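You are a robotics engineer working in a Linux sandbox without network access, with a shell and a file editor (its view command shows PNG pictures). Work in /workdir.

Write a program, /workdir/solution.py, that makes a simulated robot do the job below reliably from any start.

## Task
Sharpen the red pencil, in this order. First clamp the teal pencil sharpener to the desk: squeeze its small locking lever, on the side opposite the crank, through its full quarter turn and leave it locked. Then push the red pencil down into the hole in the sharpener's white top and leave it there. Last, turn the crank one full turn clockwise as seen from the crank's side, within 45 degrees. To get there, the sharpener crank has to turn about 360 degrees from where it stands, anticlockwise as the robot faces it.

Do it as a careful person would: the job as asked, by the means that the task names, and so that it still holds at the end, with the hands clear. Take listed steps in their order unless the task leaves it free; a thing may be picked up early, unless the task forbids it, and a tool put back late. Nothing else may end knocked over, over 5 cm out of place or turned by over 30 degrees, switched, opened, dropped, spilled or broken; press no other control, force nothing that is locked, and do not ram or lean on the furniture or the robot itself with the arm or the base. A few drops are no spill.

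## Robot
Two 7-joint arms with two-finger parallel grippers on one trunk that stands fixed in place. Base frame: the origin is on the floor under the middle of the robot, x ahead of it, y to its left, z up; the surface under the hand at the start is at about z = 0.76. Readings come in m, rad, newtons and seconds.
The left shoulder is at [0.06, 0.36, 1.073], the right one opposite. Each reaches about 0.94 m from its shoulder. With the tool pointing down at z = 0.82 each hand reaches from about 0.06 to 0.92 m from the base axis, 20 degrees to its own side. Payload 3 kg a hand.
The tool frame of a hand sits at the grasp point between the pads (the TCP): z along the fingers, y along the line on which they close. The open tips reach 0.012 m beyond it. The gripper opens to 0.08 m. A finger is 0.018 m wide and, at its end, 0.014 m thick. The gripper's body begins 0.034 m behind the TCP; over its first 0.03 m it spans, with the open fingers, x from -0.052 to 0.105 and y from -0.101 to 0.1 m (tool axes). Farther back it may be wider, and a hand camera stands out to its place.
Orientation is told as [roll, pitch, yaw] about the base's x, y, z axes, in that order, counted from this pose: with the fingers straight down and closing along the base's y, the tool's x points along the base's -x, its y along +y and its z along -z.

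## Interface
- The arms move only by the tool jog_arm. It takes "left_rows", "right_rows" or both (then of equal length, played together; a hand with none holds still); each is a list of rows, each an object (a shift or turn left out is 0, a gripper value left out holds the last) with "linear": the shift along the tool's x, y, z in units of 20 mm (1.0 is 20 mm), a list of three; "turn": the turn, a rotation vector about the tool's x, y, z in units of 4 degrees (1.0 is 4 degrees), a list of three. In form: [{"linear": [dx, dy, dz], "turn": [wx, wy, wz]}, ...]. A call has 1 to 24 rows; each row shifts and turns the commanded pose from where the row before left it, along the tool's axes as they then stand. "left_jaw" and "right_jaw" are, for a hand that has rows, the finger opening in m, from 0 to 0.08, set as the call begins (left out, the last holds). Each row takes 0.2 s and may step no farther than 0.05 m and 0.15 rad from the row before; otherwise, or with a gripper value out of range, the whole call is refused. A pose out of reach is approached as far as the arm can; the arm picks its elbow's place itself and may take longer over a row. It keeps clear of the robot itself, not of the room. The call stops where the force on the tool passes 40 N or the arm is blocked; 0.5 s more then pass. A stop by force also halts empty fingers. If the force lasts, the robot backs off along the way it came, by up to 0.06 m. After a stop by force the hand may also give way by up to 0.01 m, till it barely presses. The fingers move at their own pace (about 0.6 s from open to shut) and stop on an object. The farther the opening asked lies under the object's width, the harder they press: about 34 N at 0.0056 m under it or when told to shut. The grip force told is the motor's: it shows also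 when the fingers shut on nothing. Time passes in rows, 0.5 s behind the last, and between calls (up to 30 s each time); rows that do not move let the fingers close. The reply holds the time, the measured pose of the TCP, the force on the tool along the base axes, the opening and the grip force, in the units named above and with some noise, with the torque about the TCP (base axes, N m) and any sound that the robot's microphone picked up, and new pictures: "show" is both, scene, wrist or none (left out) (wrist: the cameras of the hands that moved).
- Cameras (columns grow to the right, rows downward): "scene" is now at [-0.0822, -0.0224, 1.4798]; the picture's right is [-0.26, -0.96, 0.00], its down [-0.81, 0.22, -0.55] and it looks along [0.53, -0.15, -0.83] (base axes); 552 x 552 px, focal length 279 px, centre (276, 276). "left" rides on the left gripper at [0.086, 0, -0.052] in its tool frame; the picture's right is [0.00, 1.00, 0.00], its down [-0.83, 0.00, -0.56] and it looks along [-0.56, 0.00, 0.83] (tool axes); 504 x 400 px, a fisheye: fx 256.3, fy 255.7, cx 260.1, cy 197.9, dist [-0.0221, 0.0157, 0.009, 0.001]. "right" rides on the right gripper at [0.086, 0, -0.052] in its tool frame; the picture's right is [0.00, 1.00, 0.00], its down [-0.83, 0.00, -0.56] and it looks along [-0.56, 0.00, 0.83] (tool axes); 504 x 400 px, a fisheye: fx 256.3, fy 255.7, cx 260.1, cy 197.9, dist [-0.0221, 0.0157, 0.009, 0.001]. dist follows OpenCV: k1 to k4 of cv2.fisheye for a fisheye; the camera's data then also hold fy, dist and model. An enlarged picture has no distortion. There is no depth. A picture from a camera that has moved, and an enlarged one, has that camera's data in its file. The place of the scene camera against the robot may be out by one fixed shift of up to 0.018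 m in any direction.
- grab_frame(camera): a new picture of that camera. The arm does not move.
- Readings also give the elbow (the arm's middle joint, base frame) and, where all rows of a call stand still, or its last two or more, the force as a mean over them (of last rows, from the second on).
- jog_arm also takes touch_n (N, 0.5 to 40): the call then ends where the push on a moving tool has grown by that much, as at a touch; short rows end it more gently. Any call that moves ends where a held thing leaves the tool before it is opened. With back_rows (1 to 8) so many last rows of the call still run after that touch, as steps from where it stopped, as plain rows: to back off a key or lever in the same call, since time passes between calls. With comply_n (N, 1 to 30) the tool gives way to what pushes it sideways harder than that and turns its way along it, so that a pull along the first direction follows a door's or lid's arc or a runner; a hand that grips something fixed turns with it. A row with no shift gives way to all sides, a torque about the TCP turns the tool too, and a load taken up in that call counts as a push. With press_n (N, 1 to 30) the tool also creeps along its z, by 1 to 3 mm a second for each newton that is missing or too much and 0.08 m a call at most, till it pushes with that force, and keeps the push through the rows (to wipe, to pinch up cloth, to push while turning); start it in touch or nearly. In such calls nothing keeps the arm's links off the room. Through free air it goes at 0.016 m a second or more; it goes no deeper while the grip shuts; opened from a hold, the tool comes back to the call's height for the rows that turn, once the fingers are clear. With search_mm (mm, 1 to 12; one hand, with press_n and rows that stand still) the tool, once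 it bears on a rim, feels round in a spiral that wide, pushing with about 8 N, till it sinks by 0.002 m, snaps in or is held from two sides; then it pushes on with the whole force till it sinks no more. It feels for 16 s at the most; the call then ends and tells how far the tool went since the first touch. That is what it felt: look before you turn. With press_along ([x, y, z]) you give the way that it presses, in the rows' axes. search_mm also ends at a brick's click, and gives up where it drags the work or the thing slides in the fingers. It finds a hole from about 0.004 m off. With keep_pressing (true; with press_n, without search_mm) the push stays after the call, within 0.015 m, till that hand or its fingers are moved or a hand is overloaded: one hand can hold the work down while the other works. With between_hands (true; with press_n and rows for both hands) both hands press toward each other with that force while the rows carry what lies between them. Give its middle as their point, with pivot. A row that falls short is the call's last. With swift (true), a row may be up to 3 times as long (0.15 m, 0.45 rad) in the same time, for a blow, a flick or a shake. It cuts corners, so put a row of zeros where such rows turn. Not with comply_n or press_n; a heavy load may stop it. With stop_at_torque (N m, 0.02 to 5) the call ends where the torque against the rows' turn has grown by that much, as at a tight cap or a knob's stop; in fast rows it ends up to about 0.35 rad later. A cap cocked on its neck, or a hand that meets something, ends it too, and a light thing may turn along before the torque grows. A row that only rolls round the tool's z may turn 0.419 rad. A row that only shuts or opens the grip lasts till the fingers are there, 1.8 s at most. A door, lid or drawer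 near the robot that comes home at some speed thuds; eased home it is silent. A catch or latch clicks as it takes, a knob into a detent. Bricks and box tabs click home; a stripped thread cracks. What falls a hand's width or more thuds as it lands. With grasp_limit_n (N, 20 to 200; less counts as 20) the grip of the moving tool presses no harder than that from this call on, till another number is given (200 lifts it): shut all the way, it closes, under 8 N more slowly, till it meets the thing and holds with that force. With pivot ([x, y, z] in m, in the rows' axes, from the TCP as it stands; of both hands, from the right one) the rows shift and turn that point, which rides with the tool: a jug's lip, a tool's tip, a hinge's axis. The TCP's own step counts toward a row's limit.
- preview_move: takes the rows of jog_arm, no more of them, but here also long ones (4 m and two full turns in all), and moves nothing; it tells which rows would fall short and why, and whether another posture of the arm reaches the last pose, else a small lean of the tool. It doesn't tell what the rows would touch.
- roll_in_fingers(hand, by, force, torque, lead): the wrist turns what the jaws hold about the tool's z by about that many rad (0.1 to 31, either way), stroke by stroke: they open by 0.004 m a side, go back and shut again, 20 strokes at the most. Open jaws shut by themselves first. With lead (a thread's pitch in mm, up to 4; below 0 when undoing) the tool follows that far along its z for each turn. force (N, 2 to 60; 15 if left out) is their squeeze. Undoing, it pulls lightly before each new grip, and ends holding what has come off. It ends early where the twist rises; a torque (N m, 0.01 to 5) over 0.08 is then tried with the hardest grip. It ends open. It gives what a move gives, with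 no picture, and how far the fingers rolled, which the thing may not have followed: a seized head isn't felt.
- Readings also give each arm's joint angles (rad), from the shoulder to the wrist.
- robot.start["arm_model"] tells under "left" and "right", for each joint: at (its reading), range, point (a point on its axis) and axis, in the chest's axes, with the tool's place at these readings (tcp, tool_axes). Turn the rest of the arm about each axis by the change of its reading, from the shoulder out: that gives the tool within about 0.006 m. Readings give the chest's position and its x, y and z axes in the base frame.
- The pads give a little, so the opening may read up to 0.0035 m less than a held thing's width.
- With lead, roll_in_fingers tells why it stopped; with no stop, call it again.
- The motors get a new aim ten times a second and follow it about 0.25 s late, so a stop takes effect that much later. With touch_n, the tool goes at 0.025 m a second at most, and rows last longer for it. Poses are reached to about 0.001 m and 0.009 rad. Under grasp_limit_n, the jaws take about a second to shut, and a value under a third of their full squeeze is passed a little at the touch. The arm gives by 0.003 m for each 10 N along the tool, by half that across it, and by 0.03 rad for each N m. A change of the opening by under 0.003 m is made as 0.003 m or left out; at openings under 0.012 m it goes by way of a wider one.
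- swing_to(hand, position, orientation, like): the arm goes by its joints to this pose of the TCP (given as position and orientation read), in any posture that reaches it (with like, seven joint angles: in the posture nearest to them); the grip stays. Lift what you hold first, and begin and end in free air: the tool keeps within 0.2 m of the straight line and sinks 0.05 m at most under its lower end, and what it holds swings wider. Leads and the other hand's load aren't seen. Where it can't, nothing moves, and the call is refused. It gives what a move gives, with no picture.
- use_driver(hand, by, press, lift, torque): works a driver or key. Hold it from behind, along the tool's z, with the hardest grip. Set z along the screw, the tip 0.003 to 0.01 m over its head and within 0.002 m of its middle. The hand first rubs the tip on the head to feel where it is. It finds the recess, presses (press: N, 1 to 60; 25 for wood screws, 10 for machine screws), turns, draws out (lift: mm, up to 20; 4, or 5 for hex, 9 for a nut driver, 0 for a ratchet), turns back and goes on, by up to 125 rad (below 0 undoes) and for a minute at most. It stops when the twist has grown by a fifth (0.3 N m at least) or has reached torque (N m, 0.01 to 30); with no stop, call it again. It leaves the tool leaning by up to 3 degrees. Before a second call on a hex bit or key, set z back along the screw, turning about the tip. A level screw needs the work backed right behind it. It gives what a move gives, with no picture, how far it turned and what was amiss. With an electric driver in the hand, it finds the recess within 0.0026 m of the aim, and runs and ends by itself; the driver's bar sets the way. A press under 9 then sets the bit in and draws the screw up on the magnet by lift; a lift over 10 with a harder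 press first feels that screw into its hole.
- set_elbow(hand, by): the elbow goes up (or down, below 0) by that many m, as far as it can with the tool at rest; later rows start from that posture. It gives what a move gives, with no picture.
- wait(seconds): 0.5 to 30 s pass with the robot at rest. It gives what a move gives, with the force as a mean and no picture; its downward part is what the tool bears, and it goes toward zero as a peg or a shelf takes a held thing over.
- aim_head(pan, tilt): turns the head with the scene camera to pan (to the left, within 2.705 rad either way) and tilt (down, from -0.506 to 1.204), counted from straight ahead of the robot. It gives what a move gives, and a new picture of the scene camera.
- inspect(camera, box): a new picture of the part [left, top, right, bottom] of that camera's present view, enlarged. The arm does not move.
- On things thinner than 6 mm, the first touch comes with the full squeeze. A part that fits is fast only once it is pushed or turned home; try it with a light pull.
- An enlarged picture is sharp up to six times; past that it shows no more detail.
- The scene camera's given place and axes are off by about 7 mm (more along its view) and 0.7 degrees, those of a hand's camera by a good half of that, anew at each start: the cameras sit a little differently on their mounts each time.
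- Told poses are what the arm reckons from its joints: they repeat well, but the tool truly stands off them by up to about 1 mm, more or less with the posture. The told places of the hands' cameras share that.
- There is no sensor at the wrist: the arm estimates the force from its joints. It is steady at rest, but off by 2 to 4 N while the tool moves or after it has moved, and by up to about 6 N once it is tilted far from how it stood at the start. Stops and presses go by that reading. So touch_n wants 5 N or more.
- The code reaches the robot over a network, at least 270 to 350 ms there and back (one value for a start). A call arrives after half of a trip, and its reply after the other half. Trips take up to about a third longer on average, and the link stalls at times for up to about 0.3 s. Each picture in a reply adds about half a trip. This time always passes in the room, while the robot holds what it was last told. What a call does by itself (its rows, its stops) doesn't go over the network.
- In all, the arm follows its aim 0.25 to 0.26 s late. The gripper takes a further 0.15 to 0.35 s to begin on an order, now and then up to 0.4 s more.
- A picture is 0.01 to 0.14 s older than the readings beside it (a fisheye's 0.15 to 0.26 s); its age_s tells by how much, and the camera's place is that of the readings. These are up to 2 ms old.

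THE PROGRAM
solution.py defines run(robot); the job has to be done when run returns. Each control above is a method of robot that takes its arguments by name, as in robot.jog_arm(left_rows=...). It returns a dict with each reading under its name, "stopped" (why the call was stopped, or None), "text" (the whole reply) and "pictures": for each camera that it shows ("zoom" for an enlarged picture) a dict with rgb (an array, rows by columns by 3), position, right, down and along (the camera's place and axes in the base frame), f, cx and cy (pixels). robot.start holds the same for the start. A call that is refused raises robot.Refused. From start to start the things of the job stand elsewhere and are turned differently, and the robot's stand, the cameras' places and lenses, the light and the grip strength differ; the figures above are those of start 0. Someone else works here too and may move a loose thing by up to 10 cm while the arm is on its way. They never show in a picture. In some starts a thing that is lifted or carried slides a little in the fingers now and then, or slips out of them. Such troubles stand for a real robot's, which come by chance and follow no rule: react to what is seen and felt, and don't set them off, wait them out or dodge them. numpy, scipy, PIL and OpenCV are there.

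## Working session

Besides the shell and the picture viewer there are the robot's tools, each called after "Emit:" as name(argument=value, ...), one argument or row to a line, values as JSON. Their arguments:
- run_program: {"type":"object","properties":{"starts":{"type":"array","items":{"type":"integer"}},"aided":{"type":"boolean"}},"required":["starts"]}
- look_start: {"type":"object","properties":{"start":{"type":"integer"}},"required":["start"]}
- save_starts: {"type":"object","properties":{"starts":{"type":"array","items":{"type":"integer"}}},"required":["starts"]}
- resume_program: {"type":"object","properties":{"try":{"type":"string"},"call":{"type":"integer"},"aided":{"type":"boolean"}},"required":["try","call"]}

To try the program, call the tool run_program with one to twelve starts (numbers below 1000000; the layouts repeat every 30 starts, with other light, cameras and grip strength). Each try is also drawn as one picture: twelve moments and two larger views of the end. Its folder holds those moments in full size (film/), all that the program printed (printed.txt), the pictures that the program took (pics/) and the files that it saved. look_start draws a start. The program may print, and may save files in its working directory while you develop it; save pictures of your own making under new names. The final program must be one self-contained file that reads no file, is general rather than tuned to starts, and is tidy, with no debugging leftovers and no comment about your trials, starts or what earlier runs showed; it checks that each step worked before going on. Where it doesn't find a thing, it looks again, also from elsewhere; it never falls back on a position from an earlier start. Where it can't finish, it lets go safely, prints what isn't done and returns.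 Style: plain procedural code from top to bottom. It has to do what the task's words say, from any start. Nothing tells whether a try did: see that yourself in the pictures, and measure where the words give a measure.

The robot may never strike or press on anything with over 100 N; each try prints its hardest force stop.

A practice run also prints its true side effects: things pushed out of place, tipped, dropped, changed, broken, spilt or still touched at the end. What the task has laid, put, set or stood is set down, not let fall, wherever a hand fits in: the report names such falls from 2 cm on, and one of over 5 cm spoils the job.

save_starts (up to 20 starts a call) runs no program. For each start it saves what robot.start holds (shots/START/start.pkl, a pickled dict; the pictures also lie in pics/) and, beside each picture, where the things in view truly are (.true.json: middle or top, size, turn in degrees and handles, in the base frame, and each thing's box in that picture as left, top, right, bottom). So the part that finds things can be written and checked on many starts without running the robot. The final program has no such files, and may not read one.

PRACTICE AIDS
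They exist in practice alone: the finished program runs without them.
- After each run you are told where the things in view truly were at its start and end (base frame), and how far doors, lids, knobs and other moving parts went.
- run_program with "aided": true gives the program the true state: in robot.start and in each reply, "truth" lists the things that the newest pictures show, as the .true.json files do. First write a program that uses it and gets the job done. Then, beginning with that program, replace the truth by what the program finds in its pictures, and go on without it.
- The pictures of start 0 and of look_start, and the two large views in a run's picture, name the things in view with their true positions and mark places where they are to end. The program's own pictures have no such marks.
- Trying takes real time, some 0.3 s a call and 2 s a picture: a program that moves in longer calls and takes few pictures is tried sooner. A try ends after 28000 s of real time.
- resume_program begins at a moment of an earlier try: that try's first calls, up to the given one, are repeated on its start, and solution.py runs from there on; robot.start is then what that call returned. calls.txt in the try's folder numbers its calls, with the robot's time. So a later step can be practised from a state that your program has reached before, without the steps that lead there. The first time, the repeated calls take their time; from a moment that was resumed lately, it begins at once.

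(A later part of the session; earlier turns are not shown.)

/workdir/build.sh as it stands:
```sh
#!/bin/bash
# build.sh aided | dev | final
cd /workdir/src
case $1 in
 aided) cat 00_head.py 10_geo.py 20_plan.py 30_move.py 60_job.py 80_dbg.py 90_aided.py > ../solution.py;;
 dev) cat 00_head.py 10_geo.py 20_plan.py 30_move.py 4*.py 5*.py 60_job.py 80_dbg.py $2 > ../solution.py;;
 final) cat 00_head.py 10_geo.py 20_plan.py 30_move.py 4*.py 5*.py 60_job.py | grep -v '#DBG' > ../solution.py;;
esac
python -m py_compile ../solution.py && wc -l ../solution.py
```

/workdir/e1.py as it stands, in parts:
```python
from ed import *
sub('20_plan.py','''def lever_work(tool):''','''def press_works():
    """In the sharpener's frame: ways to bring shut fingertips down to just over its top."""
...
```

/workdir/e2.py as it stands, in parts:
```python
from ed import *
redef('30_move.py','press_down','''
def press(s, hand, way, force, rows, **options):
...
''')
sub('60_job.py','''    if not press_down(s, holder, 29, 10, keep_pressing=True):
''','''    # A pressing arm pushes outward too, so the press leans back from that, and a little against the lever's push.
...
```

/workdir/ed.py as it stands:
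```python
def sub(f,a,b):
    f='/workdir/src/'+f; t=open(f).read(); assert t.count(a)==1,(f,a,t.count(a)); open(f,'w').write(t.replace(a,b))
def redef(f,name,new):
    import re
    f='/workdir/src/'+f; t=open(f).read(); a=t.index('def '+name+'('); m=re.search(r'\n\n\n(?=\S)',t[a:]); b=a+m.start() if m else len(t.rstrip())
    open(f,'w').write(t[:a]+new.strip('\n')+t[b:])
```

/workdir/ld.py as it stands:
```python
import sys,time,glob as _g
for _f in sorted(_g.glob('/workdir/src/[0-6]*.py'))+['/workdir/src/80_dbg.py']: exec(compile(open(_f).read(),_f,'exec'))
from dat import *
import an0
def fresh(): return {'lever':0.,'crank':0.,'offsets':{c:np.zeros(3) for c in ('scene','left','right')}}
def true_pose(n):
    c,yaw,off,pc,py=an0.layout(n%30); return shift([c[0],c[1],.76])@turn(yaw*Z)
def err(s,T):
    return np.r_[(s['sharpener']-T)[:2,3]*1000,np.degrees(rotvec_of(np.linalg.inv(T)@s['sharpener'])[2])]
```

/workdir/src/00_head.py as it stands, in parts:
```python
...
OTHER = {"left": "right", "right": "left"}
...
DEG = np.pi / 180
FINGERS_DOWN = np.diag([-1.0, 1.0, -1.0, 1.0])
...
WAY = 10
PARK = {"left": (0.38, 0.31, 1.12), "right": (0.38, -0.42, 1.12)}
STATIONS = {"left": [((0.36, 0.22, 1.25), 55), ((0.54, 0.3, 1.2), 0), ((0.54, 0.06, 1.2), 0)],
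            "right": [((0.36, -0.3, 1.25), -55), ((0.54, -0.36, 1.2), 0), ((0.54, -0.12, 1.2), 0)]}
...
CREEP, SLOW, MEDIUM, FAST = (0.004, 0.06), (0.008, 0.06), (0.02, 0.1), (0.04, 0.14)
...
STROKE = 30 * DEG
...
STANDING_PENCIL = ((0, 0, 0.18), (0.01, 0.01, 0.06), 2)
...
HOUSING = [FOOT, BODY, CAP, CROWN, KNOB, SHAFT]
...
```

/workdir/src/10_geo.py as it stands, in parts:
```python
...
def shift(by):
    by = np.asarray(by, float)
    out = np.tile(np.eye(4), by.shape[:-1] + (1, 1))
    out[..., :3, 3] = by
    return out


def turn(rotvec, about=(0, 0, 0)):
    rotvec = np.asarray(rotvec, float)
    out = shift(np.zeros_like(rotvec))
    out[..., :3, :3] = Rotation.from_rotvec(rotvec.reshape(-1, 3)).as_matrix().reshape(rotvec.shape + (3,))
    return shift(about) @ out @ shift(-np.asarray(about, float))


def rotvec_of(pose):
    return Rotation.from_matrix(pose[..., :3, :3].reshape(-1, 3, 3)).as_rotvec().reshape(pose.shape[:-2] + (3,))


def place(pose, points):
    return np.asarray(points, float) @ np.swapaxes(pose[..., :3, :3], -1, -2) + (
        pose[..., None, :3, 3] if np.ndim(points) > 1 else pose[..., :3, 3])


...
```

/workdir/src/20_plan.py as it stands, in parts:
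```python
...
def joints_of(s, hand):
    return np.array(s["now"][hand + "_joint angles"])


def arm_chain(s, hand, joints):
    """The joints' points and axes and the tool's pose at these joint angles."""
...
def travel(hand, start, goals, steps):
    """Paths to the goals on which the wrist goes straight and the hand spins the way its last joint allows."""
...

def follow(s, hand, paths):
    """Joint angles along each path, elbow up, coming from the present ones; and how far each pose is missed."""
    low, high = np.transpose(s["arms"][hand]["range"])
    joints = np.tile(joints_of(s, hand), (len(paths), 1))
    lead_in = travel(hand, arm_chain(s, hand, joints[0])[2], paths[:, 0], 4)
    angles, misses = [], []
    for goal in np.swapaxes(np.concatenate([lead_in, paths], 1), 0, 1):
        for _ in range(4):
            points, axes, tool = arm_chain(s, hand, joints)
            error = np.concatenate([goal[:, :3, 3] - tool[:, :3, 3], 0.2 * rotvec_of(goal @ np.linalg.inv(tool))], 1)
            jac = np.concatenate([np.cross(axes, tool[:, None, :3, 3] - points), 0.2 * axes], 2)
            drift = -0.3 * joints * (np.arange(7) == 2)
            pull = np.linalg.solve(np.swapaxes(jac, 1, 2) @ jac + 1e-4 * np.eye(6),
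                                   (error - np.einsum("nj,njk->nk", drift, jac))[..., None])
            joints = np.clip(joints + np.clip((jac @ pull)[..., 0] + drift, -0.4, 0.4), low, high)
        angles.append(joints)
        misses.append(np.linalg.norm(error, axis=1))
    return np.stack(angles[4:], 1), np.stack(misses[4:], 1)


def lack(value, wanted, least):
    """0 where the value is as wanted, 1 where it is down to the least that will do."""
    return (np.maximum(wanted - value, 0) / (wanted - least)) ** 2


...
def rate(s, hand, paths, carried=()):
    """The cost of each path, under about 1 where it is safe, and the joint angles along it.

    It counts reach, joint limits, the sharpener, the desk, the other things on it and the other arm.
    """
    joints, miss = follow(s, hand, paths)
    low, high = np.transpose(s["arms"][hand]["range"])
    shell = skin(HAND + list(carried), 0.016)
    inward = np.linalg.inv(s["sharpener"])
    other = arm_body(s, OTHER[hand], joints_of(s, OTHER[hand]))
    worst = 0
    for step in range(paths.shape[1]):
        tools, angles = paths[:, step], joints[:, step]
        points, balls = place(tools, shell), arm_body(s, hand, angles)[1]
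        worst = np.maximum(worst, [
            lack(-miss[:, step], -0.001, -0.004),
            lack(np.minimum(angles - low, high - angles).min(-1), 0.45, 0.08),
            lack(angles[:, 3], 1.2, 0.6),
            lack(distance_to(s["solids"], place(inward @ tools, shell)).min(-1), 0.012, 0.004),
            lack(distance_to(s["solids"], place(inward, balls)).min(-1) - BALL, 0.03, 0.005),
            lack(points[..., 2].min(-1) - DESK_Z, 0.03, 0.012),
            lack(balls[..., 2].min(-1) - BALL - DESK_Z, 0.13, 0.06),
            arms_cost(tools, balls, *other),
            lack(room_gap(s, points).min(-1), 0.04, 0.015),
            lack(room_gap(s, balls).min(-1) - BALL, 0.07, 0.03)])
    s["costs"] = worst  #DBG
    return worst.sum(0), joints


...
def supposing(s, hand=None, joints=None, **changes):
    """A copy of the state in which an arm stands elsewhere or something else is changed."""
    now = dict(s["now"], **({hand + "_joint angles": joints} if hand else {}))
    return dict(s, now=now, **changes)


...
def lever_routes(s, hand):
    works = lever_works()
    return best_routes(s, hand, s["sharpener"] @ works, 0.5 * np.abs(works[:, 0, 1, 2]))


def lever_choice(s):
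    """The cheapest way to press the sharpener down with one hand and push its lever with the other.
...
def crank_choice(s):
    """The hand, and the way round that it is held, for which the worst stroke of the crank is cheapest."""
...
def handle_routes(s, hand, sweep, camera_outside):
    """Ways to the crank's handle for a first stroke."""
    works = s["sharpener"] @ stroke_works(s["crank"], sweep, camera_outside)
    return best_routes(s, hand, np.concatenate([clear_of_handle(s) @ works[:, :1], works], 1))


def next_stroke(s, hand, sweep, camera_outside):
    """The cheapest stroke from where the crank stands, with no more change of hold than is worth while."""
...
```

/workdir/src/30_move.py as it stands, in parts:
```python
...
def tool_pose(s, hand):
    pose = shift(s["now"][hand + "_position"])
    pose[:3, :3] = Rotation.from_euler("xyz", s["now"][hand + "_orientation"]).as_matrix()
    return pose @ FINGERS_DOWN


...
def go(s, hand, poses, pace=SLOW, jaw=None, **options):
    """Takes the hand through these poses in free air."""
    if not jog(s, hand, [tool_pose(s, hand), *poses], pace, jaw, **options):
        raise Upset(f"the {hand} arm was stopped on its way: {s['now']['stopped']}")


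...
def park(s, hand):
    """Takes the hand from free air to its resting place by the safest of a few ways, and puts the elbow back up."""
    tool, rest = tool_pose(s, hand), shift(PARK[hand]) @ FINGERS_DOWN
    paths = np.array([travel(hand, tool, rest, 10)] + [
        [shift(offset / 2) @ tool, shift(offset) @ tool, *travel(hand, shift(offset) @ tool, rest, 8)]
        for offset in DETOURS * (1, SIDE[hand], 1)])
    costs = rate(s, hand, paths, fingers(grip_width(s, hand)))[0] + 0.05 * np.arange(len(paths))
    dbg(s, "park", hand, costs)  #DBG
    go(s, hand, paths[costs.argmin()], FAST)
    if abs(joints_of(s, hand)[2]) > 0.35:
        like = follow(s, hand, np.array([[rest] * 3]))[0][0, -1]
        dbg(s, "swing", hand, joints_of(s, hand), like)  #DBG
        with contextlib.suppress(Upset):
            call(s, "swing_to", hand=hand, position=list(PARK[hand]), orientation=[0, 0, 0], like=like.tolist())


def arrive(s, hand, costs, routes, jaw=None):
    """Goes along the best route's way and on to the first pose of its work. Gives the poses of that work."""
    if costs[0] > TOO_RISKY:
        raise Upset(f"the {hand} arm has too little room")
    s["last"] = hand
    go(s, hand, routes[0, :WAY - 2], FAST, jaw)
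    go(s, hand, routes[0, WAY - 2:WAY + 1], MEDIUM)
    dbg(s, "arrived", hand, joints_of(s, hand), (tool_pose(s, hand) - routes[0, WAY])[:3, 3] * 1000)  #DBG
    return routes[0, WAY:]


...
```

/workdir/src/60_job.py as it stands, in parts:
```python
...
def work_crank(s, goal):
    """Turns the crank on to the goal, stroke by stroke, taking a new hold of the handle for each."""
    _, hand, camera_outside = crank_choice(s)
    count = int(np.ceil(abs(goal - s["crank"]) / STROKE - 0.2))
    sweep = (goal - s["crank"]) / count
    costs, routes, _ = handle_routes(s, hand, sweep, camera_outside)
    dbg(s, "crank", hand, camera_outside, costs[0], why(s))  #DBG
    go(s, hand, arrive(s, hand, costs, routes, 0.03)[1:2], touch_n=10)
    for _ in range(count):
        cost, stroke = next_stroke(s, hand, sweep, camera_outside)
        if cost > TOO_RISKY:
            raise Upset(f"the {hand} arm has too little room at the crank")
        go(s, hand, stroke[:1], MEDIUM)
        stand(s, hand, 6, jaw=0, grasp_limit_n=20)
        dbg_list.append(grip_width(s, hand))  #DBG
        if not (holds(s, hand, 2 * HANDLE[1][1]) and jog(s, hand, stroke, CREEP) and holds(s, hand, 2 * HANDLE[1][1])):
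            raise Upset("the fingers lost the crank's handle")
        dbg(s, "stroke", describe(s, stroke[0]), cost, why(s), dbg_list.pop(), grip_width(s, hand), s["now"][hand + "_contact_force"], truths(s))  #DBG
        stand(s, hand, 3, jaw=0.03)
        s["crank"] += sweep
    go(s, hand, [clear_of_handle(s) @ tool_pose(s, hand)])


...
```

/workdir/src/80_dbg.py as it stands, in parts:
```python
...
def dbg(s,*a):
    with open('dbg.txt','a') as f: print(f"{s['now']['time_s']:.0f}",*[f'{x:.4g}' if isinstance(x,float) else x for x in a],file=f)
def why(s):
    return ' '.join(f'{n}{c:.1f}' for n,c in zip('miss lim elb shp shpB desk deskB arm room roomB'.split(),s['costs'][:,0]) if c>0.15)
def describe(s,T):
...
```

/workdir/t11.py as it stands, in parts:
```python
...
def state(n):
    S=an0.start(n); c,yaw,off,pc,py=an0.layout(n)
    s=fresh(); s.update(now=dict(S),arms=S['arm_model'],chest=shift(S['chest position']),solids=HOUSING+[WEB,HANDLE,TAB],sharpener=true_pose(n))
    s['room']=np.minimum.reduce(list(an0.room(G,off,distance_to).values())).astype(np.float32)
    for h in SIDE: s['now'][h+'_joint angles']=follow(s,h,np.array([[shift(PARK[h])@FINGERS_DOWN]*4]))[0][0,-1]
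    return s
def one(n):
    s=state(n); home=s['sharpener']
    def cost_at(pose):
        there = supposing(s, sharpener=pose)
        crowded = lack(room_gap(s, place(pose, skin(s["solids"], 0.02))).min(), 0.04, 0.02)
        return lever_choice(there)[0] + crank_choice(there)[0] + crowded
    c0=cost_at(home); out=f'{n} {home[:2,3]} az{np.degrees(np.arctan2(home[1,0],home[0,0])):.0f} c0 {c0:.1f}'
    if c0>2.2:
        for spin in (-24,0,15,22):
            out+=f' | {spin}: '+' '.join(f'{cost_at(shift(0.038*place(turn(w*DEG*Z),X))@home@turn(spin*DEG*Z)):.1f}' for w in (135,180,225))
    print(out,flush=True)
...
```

View /workdir/runs/033_start4/film.png

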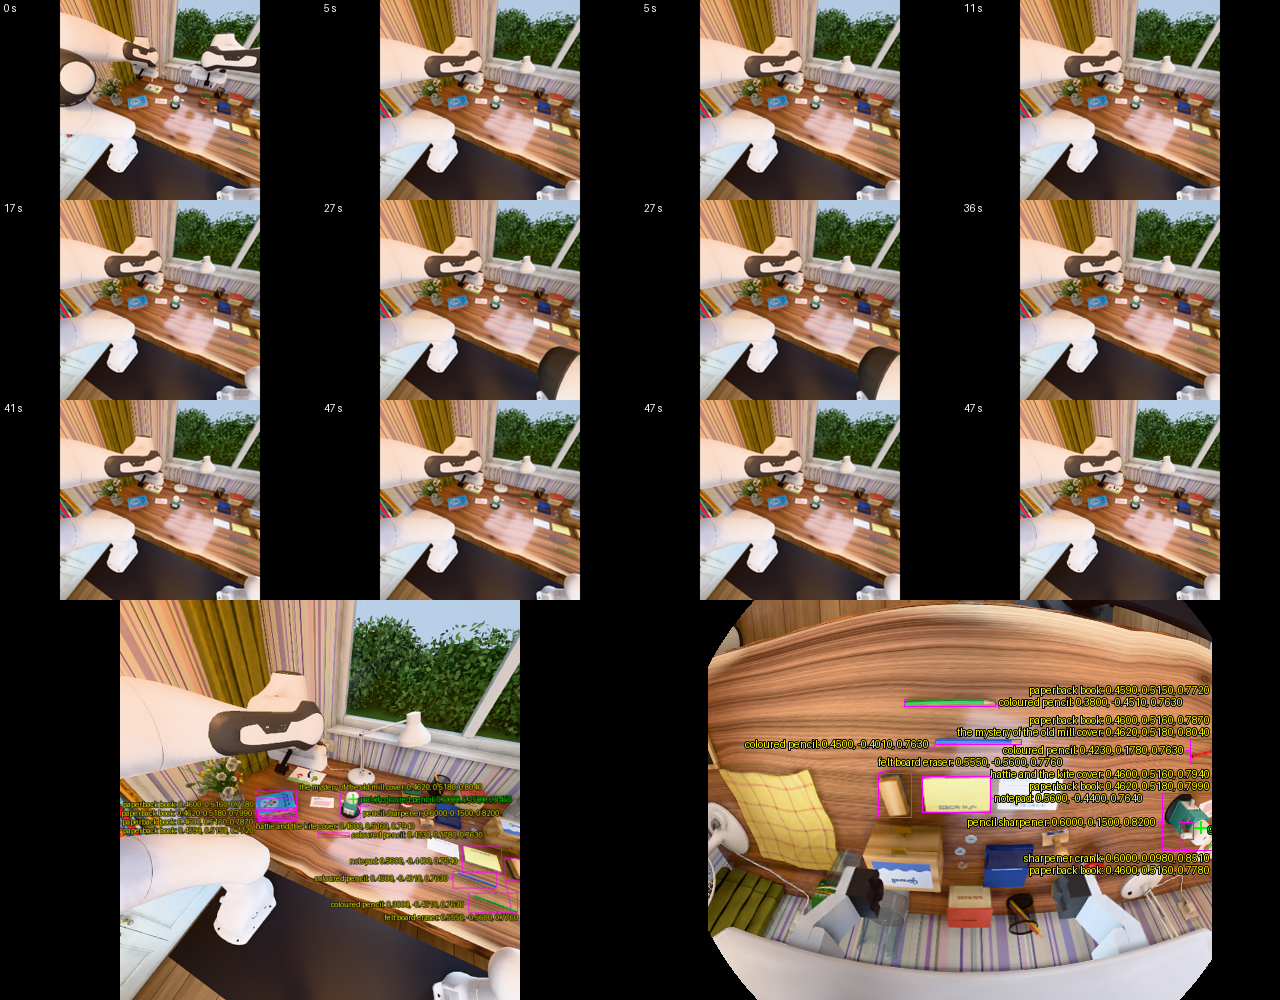

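```bash
cd /workdir && cat > e4.py <<'EOF'
from ed import *
redef('20_plan.py','follow','''
def follow(s, hand, paths):
    """Joint angles along each path, moving them as little as the arm itself does; and how far each pose is missed."""
    low, high = np.transpose(s["arms"][hand]["range"])
    joints = np.tile(joints_of(s, hand), (len(paths), 1))
    lead_in = travel(hand, arm_chain(s, hand, joints[0])[2], paths[:, 0], 4)
    angles, misses = [], []
    for goal in np.swapaxes(np.concatenate([lead_in, paths], 1), 0, 1):
        for part in (0.5, 1, 1, 1):
            points, axes, tool = arm_chain(s, hand, joints)
            error = np.concatenate([goal[:, :3, 3] - tool[:, :3, 3], 0.2 * rotvec_of(goal @ np.linalg.inv(tool))], 1)
            jac = np.concatenate([np.cross(axes, tool[:, None, :3, 3] - points), 0.2 * axes], 2)
            pull = np.linalg.solve(np.swapaxes(jac, 1, 2) @ jac + 1e-4 * np.eye(6), part * error[..., None])
            joints = np.clip(joints + np.clip((jac @ pull)[..., 0], -0.4, 0.4), low, high)
        angles.append(joints)
        misses.append(np.linalg.norm(error, axis=1))
    return np.stack(angles[4:], 1), np.stack(misses[4:], 1)
''')
sub('20_plan.py','''            lack(angles[:, 3], 1.2, 0.6),
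''','''            lack(angles[:, 3], 1.2, 0.6),
            lack(-np.abs(angles[:, 2]), -0.7, -1.7),
''')
sub('20_plan.py','It counts reach, joint limits, the sharpener,','It counts reach, joint limits, posture, the sharpener,')
sub('80_dbg.py','miss lim elb shp','miss lim elb j3 shp')
sub('30_move.py','''        like = follow(s, hand, np.array([[rest] * 3]))[0][0, -1]
        dbg(s, "swing", hand, joints_of(s, hand), like)  #DBG
''','''        dbg(s, "swing", hand, joints_of(s, hand))  #DBG
''')
sub('30_move.py','like=like.tolist())','like=ELBOW_UP)')
sub('00_head.py','''STATIONS =''','''ELBOW_UP = [0.0, -0.75, 0.0, 2.6, 0.0, 1.3, 0.0]
STATIONS =''')
redef('20_plan.py','clear_of_handle','''
def clear_of_handle(s, tools):
    """Where open fingers that are round the crank's handle come from and go to: back along their length and outward."""
    return shift(0.008 * s["sharpener"][:3, 0]) @ tools @ shift(-0.035 * Z)
''')
sub('20_plan.py','clear_of_handle(s) @ works[:, :1]','clear_of_handle(s, works[:, :1])')
sub('60_job.py','clear_of_handle(s) @ tool_pose(s, hand)','clear_of_handle(s, tool_pose(s, hand))')
EOF
python e4.py && sed -i "s/for h in SIDE: s\['now'\]\[h+'_joint angles'\]=follow/for h in SIDE: s['now'][h+'_joint angles']=ELBOW_UP; s['now'][h+'_joint angles']=follow/" t11.py && sed -i 's/for spin in (-24,0,15,22)/for spin in (-24,0,17)/; s/if c0>2.2/if c0>3/' t11.py && time python t11.py
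```

```text
0 [ 0.62 -0.07] az-19 c0 7.8 | -24: 4.9 4.4 4.5 | 0: 6.3 6.5 7.9 | 17: 3.9 3.7 5.9
1 [ 0.64 -0.13] az-169 c0 14.6 | -24: 7.9 7.0 7.3 | 0: 4.7 6.1 9.5 | 17: 1.9 2.2 3.2
2 [0.64 0.09] az83 c0 0.7
3 [ 0.66 -0.01] az46 c0 0.7
4 [0.6  0.15] az-90 c0 0.4
5 [0.61 0.01] az-146 c0 0.6
6 [0.68 0.06] az27 c0 2.9
7 [0.59 0.06] az-155 c0 0.8
9 [0.64 0.04] az-160 c0 1.8
10 [0.68 0.08] az-90 c0 0.4
11 [ 0.62 -0.02] az-105 c0 1.3
12 [0.59 0.09] az-144 c0 0.7
8 [ 0.62 -0.04] az-81 c0 5.1 | -24: 0.6 1.9 4.3 | 0: 4.4 4.3 5.3 | 17: 3.4 4.5 7.1
13 [ 0.6  -0.02] az175 c0 3.6 | -24: 1.8 1.8 1.9 | 0: 1.8 2.1 2.6 | 17: 1.0 1.0 1.0
15 [0.61 0.13] az-20 c0 1.5
16 [ 0.6  -0.01] az103 c0 0.6
17 [0.61 0.05] az-173 c0 2.2
14 [0.62 0.02] az163 c0 5.7 | -24: 1.4 1.2 2.2 | 0: 3.6 3.9 5.1 | 17: 2.2 2.0 2.5
18 [ 0.64 -0.01] az-67 c0 1.4
19 [0.64 0.16] az-22 c0 2.1
20 [ 0.66 -0.01] az-147 c0 0.7
21 [0.64 0.11] az-177 c0 2.9
22 [ 0.6  -0.06] az-132 c0 0.6
23 [0.63 0.07] az-125 c0 0.4
24 [0.64 0.  ] az116 c0 0.8
25 [0.68 0.01] az36 c0 2.1
26 [0.63 0.04] az48 c0 0.9
28 [0.64 0.04] az-105 c0 0.5
27 [ 0.65 -0.01] az-41 c0 3.9 | -24: 0.5 0.6 1.5 | 0: 1.8 1.4 2.6 | 17: 2.9 3.0 4.5
29 [0.65 0.04] az-1 c0 4.7 | -24: 2.6 3.3 4.4 | 0: 2.7 1.8 3.7 | 17: 3.0 2.0 2.1
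real	2m16.802s
user	4m19.822s
sys	0m5.776s
```

```bash
cd /workdir && cat > t23.py <<'EOF'
from t11 import *
def brk(s):
    c,pusher,hc,hr=lever_choice(s); holder=OTHER[pusher]
    _,j=rate(s,holder,hr[:1]); o=f'lever {c:.1f} hold {holder[0]} {hc[0]:.1f} [{why(s)}] {j[0,-1]}'
    s2=supposing(s,holder,j[0,-1]); pc,pr,pj=lever_routes(s2,pusher); o+=f'\n     push {pc[0]:.1f} [{why(s2)}] {pj[0,-1]}'
    cc,hand,cam=crank_choice(s); o+=f'\n     crank {cc:.1f} {hand[0]} {cam}'
    s3=supposing(s,solids=HOUSING+[STANDING_PENCIL]); c0,r0,j0=handle_routes(s3,hand,STROKE,cam); o+=f' in {c0[0]:.1f}[{why(s3)}]'; j=j0[0,WAY+1]
    for k in range(12):
        s3=supposing(s3,hand,j,crank=k*STROKE); T=arm_chain(s3,hand,j)[2]
        s3['now'][hand+'_position']=T[:3,3]; s3['now'][hand+'_orientation']=Rotation.from_matrix((T@FINGERS_DOWN)[:3,:3]).as_euler('xyz')
        c,st=next_stroke(s3,hand,STROKE,cam); o+=f' {c:.1f}'+(f'[{why(s3)}]' if c>1.3 else ''); j=follow(s3,hand,st[None])[0][0,-1]
    return o+f' {j}'
def two(a):
    n,w,spin=a; s=state(n); home=s['sharpener']
    if w: s['sharpener']=shift(0.038*place(turn(w*DEG*Z),X))@home@turn(spin*DEG*Z)
    print(a,brk(s),flush=True)
if __name__=='__main__':
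    with mp.Pool(2) as p: p.map(two,[(0,180,17),(1,135,17),(6,0,0),(21,0,0),(29,180,0),(17,0,0),(19,0,0),(25,0,0),(14,180,-24),(13,180,17),(15,0,0),(9,0,0)],1)
EOF
python t23.py
```

```text
(1, 135, 17) lever 1.9 hold r 0.0 [] [ 0.76  0.4  -0.48  2.22  1.93  0.91 -2.45]
     push 1.7 [elb0.2 deskB0.3 arm0.3 room0.4 roomB0.3] [0.24 1.01 0.24 1.34 0.77 1.14 0.94]
     crank 0.1 l True in 0.0[] 0.0 0.0 0.2 0.2 0.2 0.1 0.1 0.1 0.1 0.2 0.1 0.1 [ 0.75  1.03  0.46  1.21 -1.24  1.69 -1.49]
(0, 180, 17) lever 1.1 hold l 0.0 [] [ 0.41  0.72  0.06  1.61  1.08  1.27 -2.28]
     push 1.9 [lim0.6 deskB0.3 arm1.0] [-0.06  0.52  0.63  2.4  -2.3   0.86 -0.54]
     crank 2.6 r False in 0.2[roomB0.2] 0.0 0.2 0.5 2.2[shpB0.8 roomB1.2] 2.2[shpB0.3 room0.3 roomB1.3] 1.8[shpB0.9 roomB0.6] 1.6[shpB0.6 room0.4 roomB0.6] 3.0[shpB0.9 room1.1 roomB0.9] 3.9[shpB0.3 room1.6 roomB1.8] 2.1[shpB0.6 room0.6 roomB0.5] 0.6 0.1 [ 0.55  0.98  0.14  1.13 -0.69  1.71 -2.26]
(6, 0, 0) lever 0.7 hold l 0.0 [] [ 0.22  0.88  0.06  1.23  0.63  1.48 -2.26]
     push 0.8 [lim0.2 deskB0.3] [ 0.38  0.74  0.19  1.82 -2.32  0.46 -0.67]
     crank 2.2 l False in 0.0[] 0.0 0.1 0.2 0.4 0.8 0.5 1.4[shpB0.7 room0.6] 2.3[elb0.7 shpB1.0 room0.6] 1.5[elb0.2 shpB0.4 desk0.7 room0.2] 0.4 0.1 0.1 [ 0.09  0.79  0.22  1.52  0.68  0.82 -3.  ]
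(21, 0, 0) lever 2.9 hold r 0.1 [] [ 0.52  0.7   0.21  1.89  0.21 -0.22 -0.35]
     push 3.2 [elb0.2 desk0.2 arm1.7 roomB0.8] [0.1  1.04 0.11 1.17 0.46 1.43 0.21]
     crank 0.0 r False in 0.0[] 0.0 0.2 0.2 0.2 0.2 0.1 0.0 0.0 0.1 0.2 0.1 0.0 [ 0.07  0.75  0.74  1.89  1.32  0.16 -0.74]
(17, 0, 0) lever 2.1 hold r 0.0 [] [ 0.52  0.52  0.07  1.99 -0.67  0.14  0.74]
     push 2.3 [desk1.0 arm0.6 room0.2] [ 0.21  0.92  0.06  1.39  0.6   1.28 -2.91]
     crank 0.1 r True in 0.3[lim0.2] 0.0 0.0 0.1 0.2 0.2 0.1 0.1 0.1 0.1 0.2 0.1 0.0 [ 0.65  0.45  0.04  2.08 -2.42  0.38 -0.1 ]
(29, 180, 0) lever 0.8 hold l 0.0 [] [ 0.25  0.88  0.04  1.31  0.77  1.68 -2.39]
     push 0.9 [lim0.4 deskB0.3 arm0.2] [ 0.31  0.64  0.43  2.11 -2.08  0.81 -0.66]
     crank 1.1 l False in 0.0[] 0.0 0.1 0.2 0.5 1.3[shpB0.2 desk0.6 room0.4] 0.8 0.7 0.8 1.0 0.4 0.2 0.1 [ 0.1   0.83  0.32  1.46  0.47  1.07 -3.19]
(19, 0, 0) lever 0.8 hold l 0.0 [] [ 0.27  0.64 -0.03  1.56  0.29  1.4  -2.7 ]
     push 1.6 [arm1.2] [ 0.49  0.93  0.49  1.53 -1.31  0.93  1.45]
     crank 1.2 l False in 0.1[] 0.0 0.4 0.9 1.2 1.5[shpB0.2 room0.8 roomB0.3] 1.2 0.9 0.6 1.3 1.0 0.2 0.1 [ 0.26  0.67  0.07  1.62  0.03  0.91 -3.23]
(25, 0, 0) lever 0.6 hold l 0.0 [] [ 0.23  0.97  0.07  1.18  0.91  1.5  -2.2 ]
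     push 0.7 [arm0.5] [ 0.14  0.74  0.43  1.95  0.92 -0.01 -0.8 ]
     crank 1.5 l False in 0.0[] 0.0 0.1 0.2 0.2 0.8 0.5 0.8 1.9[elb0.5 shpB0.9 room0.4] 1.4[shpB0.4 desk0.7 room0.2] 0.3 0.1 0.1 [ 0.02  0.82  0.36  1.57  1.03  0.72 -3.27]
(14, 180, -24) lever 1.1 hold l 0.0 [] [ 0.78  0.39 -0.27  2.18  2.22  0.66 -2.53]
     push 1.1 [desk0.2 roomB0.6] [0.24 0.96 0.19 1.38 0.66 1.14 1.36]
     crank 0.1 r True in 0.2[lim0.2] 0.0 0.1 0.2 0.2 0.2 0.1 0.1 0.1 0.1 0.1 0.1 0.0 [ 0.67  0.49  0.19  2.1  -1.95  0.81  0.42]
(13, 180, 17) lever 0.9 hold r 0.0 [] [ 0.21  0.37  0.32  2.18 -1.24  0.26  1.43]
     push 1.1 [desk0.3 arm0.6] [ 0.32  0.85  0.1   1.52  0.55  1.15 -2.96]
     crank 0.1 l True in 0.0[] 0.0 0.2 0.2 0.2 0.2 0.1 0.1 0.1 0.1 0.1 0.1 0.0 [ 0.72  0.7   0.35  1.76 -1.12  1.53 -1.65]
(9, 0, 0) lever 1.8 hold r 0.0 [] [ 0.77  0.55 -0.2   1.92  2.2   0.56 -2.42]
     push 1.9 [desk0.2 arm1.4] [0.13 0.89 0.14 1.49 0.65 1.11 0.35]
     crank 0.0 r False in 0.0[] 0.0 0.2 0.2 0.2 0.2 0.1 0.0 0.0 0.1 0.1 0.1 0.1 [-0.16  0.66  0.74  2.04  0.95  0.5  -0.7 ]
(15, 0, 0) lever 0.9 hold l 0.0 [] [ 0.25  0.76  0.01  1.41  0.41  1.65 -2.65]
     push 1.3 [desk0.3 arm0.8] [ 0.57  0.76  0.34  1.79 -1.46  0.81 -0.43]
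     crank 0.6 l False in 0.0[] 0.0 0.2 0.3 0.6 0.9 0.4 0.3 0.4 0.9 0.7 0.3 0.1 [-0.26  1.    0.74  1.37 -0.06  1.3  -3.24]
```

```bash
cd /workdir && python - <<'EOF'
from ed import *
sub('30_move.py','''    s["last"] = hand
    go(s, hand, routes[0, :WAY - 2], FAST, jaw)''','''    s["last"] = hand
    foreseen = follow(s, hand, routes[:1])[0][0, WAY]  #DBG
    go(s, hand, routes[0, :WAY - 2], FAST, jaw)''')
sub('30_move.py','''"arrived", hand, joints_of(s, hand), ''','''"arrived", hand, joints_of(s, hand), "off", float(np.abs(foreseen - joints_of(s, hand)).max()), ''')
EOF
./build.sh dev; rm -f runs/030_*/p*.pkl.tmp
```

```text
1414 ../solution.py
```

Emit:
run_program(
  starts=[194,199,201,202,203,204,205,206,207,208,209,210],
)

```text
start 194: the program ran to its end; ended at 538 s after 238 calls; force stops 0; side effects: none; picture: runs/034_start194/film.png
truly, at the start (base frame, m): suction lever middle [0.668, 0.003, 0.803], turned to 0.0 degrees (shut 0.0, open 90.0); coloured pencil middle [0.288, -0.11, 0.763], turned -114.0 degrees; sharpener hole top [0.625, 0.016, 0.845], turned -107.0 degrees; sharpener crank middle [0.575, 0.031, 0.851], turned to 0.0 degrees (shut 0.0, open 360.0); scribbled card middle [0.6, 0.26, 0.76], its own corners [[0.544, 0.309, 0.76], [0.583, 0.188, 0.76], [0.656, 0.211, 0.76], [0.617, 0.332, 0.76]], 100% lying open; rubber stamp middle [0.67, -0.27, 0.799], turned -78.0 degrees; dial middle [0.74, -0.16, 0.808], turned to 0.0 degrees (shut 0.0, open 355.0); reading record card middle [0.56, -0.345, 0.76], turned -90.0 degrees; pencil sharpener middle [0.625, 0.016, 0.82], turned -107.0 degrees; reading timer middle [0.74, -0.16, 0.777], turned -90.0 degrees; the mystery of the old mill cover middle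 [0.462, 0.468, 0.804], turned to -0.0 degrees (shut 0.0, open 178.0); ink pad middle [0.734, -0.37, 0.767], turned 0.0 degrees; paperback book middle [0.462, 0.468, 0.799], turned -49.0 degrees; hattie and the kite cover middle [0.46, 0.466, 0.794], turned to -0.0 degrees (shut 0.0, open 178.0); paperback book middle [0.46, 0.466, 0.787], turned -49.0 degrees; shavings tray middle [0.628, 0.027, 0.789], turned -107.0 degrees
truly, at the end (base frame, m): suction lever middle [0.646, 0.03, 0.782], turned to 90.0 degrees (shut 0.0, open 90.0); coloured pencil middle [0.594, 0.044, 0.919], turned -8.0 degrees; sharpener hole top [0.599, 0.043, 0.845], turned -131.0 degrees; sharpener crank middle [0.562, 0.08, 0.85], turned to 351.0 degrees (shut 0.0, open 360.0); the mystery of the old mill cover middle [0.462, 0.468, 0.804], turned to -0.0 degrees (shut 0.0, open 178.0); coloured pencil middle [0.45, -0.451, 0.763], turned 90.0 degrees; paperback book middle [0.462, 0.468, 0.799], turned -49.0 degrees; coloured pencil middle [0.38, -0.501, 0.763], turned 90.0 degrees; hattie and the kite cover middle [0.46, 0.466, 0.794], turned to -0.0 degrees (shut 0.0, open 178.0); tied bunch of flowers middle [0.326, 0.658, 0.993], turned 0.0 degrees; paperback book middle [0.46, 0.466, 0.787], turned -49.0 degrees; paperback book middle [0.46, 0.466, 0.778], turned -49.0 degrees; puzzle club cover middle [0.459, 0.465, 0.775], turned to -0.0 degrees (shut 0.0, open 178.0); paperback book middle [0.459, 0.465, 0.772], turned -48.0 degrees; the lilac summer cover middle [0.458, 0.464, 0.769], turned to -0.0 degrees (shut 0.0, open 178.0); paperback book middle [0.457, 0.464, 0.764], turned -49.0 degrees
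truly, parts that move: suction lever turns from 0 (shut) to 90 (open) degrees: 0 at the start, 0 to 90 on the way, 90 at the end; sharpener crank turns from 0 (shut) to 360 (open) degrees: 0 at the start, -0.2 to 351.2 on the way, 351 at the end; dial turns from 0 (shut) to 355 (open) degrees: 0 at the start, 0 to 0 on the way, 0 at the end; the mystery of the old mill cover turns from 0 (shut) to 178 (open) degrees: -0 at the start, -0 to -0 on the way, -0 at the end; hattie and the kite cover turns from 0 (shut) to 178 (open) degrees: -0 at the start, -0 to -0 on the way, -0 at the end; ink pad lid turns from 0 (shut) to 180 (open) degrees: 180 at the start, 180 to 180 on the way, 180 at the end; puzzle club cover turns from 0 (shut) to 178 (open) degrees: -0 at the start, -0 to -0 on the way, -0 at the end; the lilac summer cover turns from 0 (shut) to 178 (open) degrees: -0 at the start, -0 to -0 on the way, -0 at the end
Done: the sharpener is clamped, the pencil is in and the crank has made its turn.

start 199: the program ran to its end; ended at 501 s after 232 calls; force stops 0; side effects: none; picture: runs/034_start199/film.png
truly, at the start (base frame, m): suction lever middle [0.595, 0.18, 0.803], turned to 0.0 degrees (shut 0.0, open 90.0); coloured pencil middle [0.326, -0.134, 0.763], turned -145.0 degrees; sharpener hole top [0.636, 0.163, 0.845], turned 68.0 degrees; sharpener crank middle [0.684, 0.143, 0.851], turned to 0.0 degrees (shut 0.0, open 360.0); dial middle [0.74, -0.11, 0.808], turned to 0.0 degrees (shut 0.0, open 355.0); rubber stamp middle [0.67, -0.22, 0.799], turned -78.0 degrees; scribbled card middle [0.6, 0.31, 0.76], its own corners [[0.544, 0.359, 0.76], [0.583, 0.238, 0.76], [0.656, 0.261, 0.76], [0.617, 0.382, 0.76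]], 100% lying open; pencil sharpener middle [0.636, 0.163, 0.82], turned 68.0 degrees; reading timer middle [0.74, -0.11, 0.777], turned -90.0 degrees; the mystery of the old mill cover middle [0.462, 0.518, 0.804], turned to -0.0 degrees (shut 0.0, open 178.0); shavings tray middle [0.632, 0.153, 0.789], turned 68.0 degrees; paperback book middle [0.462, 0.518, 0.799], turned -49.0 degrees; hattie and the kite cover middle [0.46, 0.516, 0.794], turned to -0.0 degrees (shut 0.0, open 178.0); paperback book middle [0.46, 0.516, 0.787], turned -49.0 degrees; ink pad middle [0.734, -0.32, 0.767], turned 0.0 degrees; paperback book middle [0.46, 0.516, 0.778], turned -49.0 degrees
truly, at the end (base frame, m): suction lever middle [0.587, 0.161, 0.782], turned to 90.0 degrees (shut 0.0, open 90.0); coloured pencil middle [0.64, 0.167, 0.919], turned -132.0 degrees; sharpener hole top [0.636, 0.163, 0.845], turned 68.0 degrees; sharpener crank middle [0.684, 0.144, 0.851], turned to 360.7 degrees (shut 0.0, open 360.0); coloured pencil middle [0.38, -0.451, 0.763], turned 90.0 degrees; coloured pencil middle [0.45, -0.401, 0.763], turned 90.0 degrees; the mystery of the old mill cover middle [0.462, 0.518, 0.804], turned to -0.0 degrees (shut 0.0, open 178.0); paperback book middle [0.462, 0.518, 0.799], turned -49.0 degrees; hattie and the kite cover middle [0.46, 0.516, 0.794], turned to -0.0 degrees (shut 0.0, open 178.0); notepad middle [0.56, -0.44, 0.764], turned -88.0 degrees; paperback book middle [0.46, 0.516, 0.787], turned -49.0 degrees; paperback book middle [0.46, 0.516, 0.778], turned -49.0 degrees; felt board eraser middle [0.555, -0.56, 0.776], turned 8.0 degrees; paperback book middle [0.459, 0.515, 0.772], turned -48.0 degrees; the lilac summer cover middle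 [0.458, 0.514, 0.769], turned to -0.0 degrees (shut 0.0, open 178.0); paperback book middle [0.457, 0.514, 0.764], turned -49.0 degrees
truly, parts that move: suction lever turns from 0 (shut) to 90 (open) degrees: 0 at the start, 0 to 90 on the way, 90 at the end; sharpener crank turns from 0 (shut) to 360 (open) degrees: 0 at the start, 0 to 360.7 on the way, 360.7 at the end; dial turns from 0 (shut) to 355 (open) degrees: 0 at the start, 0 to 0 on the way, 0 at the end; the mystery of the old mill cover turns from 0 (shut) to 178 (open) degrees: -0 at the start, -0 to -0 on the way, -0 at the end; hattie and the kite cover turns from 0 (shut) to 178 (open) degrees: -0 at the start, -0 to -0 on the way, -0 at the end; ink pad lid turns from 0 (shut) to 180 (open) degrees: 180 at the start, 180 to 180 on the way, 180 at the end; puzzle club cover turns from 0 (shut) to 178 (open) degrees: -0 at the start, -0 to -0 on the way, -0 at the end; the lilac summer cover turns from 0 (shut) to 178 (open) degrees: -0 at the start, -0 to -0 on the way, -0 at the end
Setback: the left arm was stopped on its way: stopped in row 12 (left hand): the held thing left the tool; the commanded pose is now the measured one
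Done: the sharpener is clamped, the pencil is in and the crank has made its turn.

start 201: the program ran to its end; ended at 481 s after 222 calls; force stops 0; side effects: none; picture: runs/034_start201/film.png
truly, at the start (base frame, m): suction lever middle [0.688, 0.111, 0.803], turned to 0.0 degrees (shut 0.0, open 90.0); coloured pencil middle [0.335, -0.021, 0.763], turned 86.0 degrees; sharpener hole top [0.643, 0.109, 0.845], turned -87.0 degrees; sharpener crank middle [0.591, 0.107, 0.851], turned to 0.0 degrees (shut 0.0, open 360.0); the mystery of the old mill cover middle [0.462, 0.468, 0.804], turned to -0.0 degrees (shut 0.0, open 178.0); pencil sharpener middle [0.643, 0.109, 0.82], turned -87.0 degrees; scribbled card middle [0.6, 0.26, 0.76], its own corners [[0.544, 0.309, 0.76], [0.583, 0.188, 0.76], [0.656, 0.211, 0.76], [0.617, 0.332, 0.76]], 100% lying open; paperback book middle [0.462, 0.468, 0.799], turned -49.0 degrees; dial middle [0.74, -0.16, 0.808], turned to 0.0 degrees (shut 0.0, open 355.0); hattie and the kite cover middle [0.46, 0.466, 0.794], turned to -0.0 degrees (shut 0.0, open 178.0); paperback book middle [0.46, 0.466, 0.787], turned -49.0 degrees; paperback book middle [0.46, 0.466, 0.778], turned -49.0 degrees; puzzle club cover middle [0.459, 0.465, 0.775], turned to -0.0 degrees (shut 0.0, open 178.0); paperback book middle [0.459, 0.465, 0.772], turned -48.0 degrees; shavings tray middle [0.642, 0.12, 0.789], turned -87.0 degrees; the lilac summer cover middle [0.458, 0.464, 0.769], turned to -0.0 degrees (shut 0.0, open 178.0)
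truly, at the end (base frame, m): coloured pencil middle [0.647, 0.113, 0.919], turned -147.0 degrees; sharpener hole top [0.643, 0.111, 0.845], turned -85.0 degrees; sharpener crank middle [0.591, 0.11, 0.85], turned to 349.2 degrees (shut 0.0, open 360.0); the mystery of the old mill cover middle [0.462, 0.468, 0.804], turned to -0.0 degrees (shut 0.0, open 178.0); coloured pencil middle [0.45, -0.451, 0.763], turned 90.0 degrees; paperback book middle [0.462, 0.468, 0.799], turned -49.0 degrees; coloured pencil middle [0.38, -0.501, 0.763], turned 90.0 degrees; hattie and the kite cover middle [0.46, 0.466, 0.794], turned to -0.0 degrees (shut 0.0, open 178.0); tied bunch of flowers middle [0.326, 0.658, 0.993], turned 0.0 degrees; paperback book middle [0.46, 0.466, 0.787], turned -49.0 degrees; paperback book middle [0.46, 0.466, 0.778], turned -49.0 degrees; puzzle club cover middle [0.459, 0.465, 0.775], turned to -0.0 degrees (shut 0.0, open 178.0); paperback book middle [0.459, 0.465, 0.772], turned -48.0 degrees; the lilac summer cover middle [0.458, 0.464, 0.769], turned to -0.0 degrees (shut 0.0, open 178.0); paperback book middle [0.457, 0.464, 0.764], turned -49.0 degrees; notepad middle [0.56, -0.49, 0.764], turned -88.0 degrees
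truly, parts that move: suction lever turns from 0 (shut) to 90 (open) degrees: 0 at the start, 0 to 90 on the way, 90 at the end; sharpener crank turns from 0 (shut) to 360 (open) degrees: 0 at the start, 0 to 349.4 on the way, 349.2 at the end; the mystery of the old mill cover turns from 0 (shut) to 178 (open) degrees: -0 at the start, -0 to -0 on the way, -0 at the end; dial turns from 0 (shut) to 355 (open) degrees: 0 at the start, 0 to 0 on the way, 0 at the end; hattie and the kite cover turns from 0 (shut) to 178 (open) degrees: -0 at the start, -0 to -0 on the way, -0 at the end; puzzle club cover turns from 0 (shut) to 178 (open) degrees: -0 at the start, -0 to -0 on the way, -0 at the end; the lilac summer cover turns from 0 (shut) to 178 (open) degrees: -0 at the start, -0 to -0 on the way, -0 at the end; winding key turns from 0 (shut) to 1440 (open) degrees: -0 at the start, -0 to -0 on the way, -0 at the end
Setback: the pencil is no longer where it was
Done: the sharpener is clamped, the pencil is in and the crank has made its turn.

start 202: the program ran to its end; ended at 496 s after 231 calls; force stops 0; side effects: none; picture: runs/034_start202/film.png
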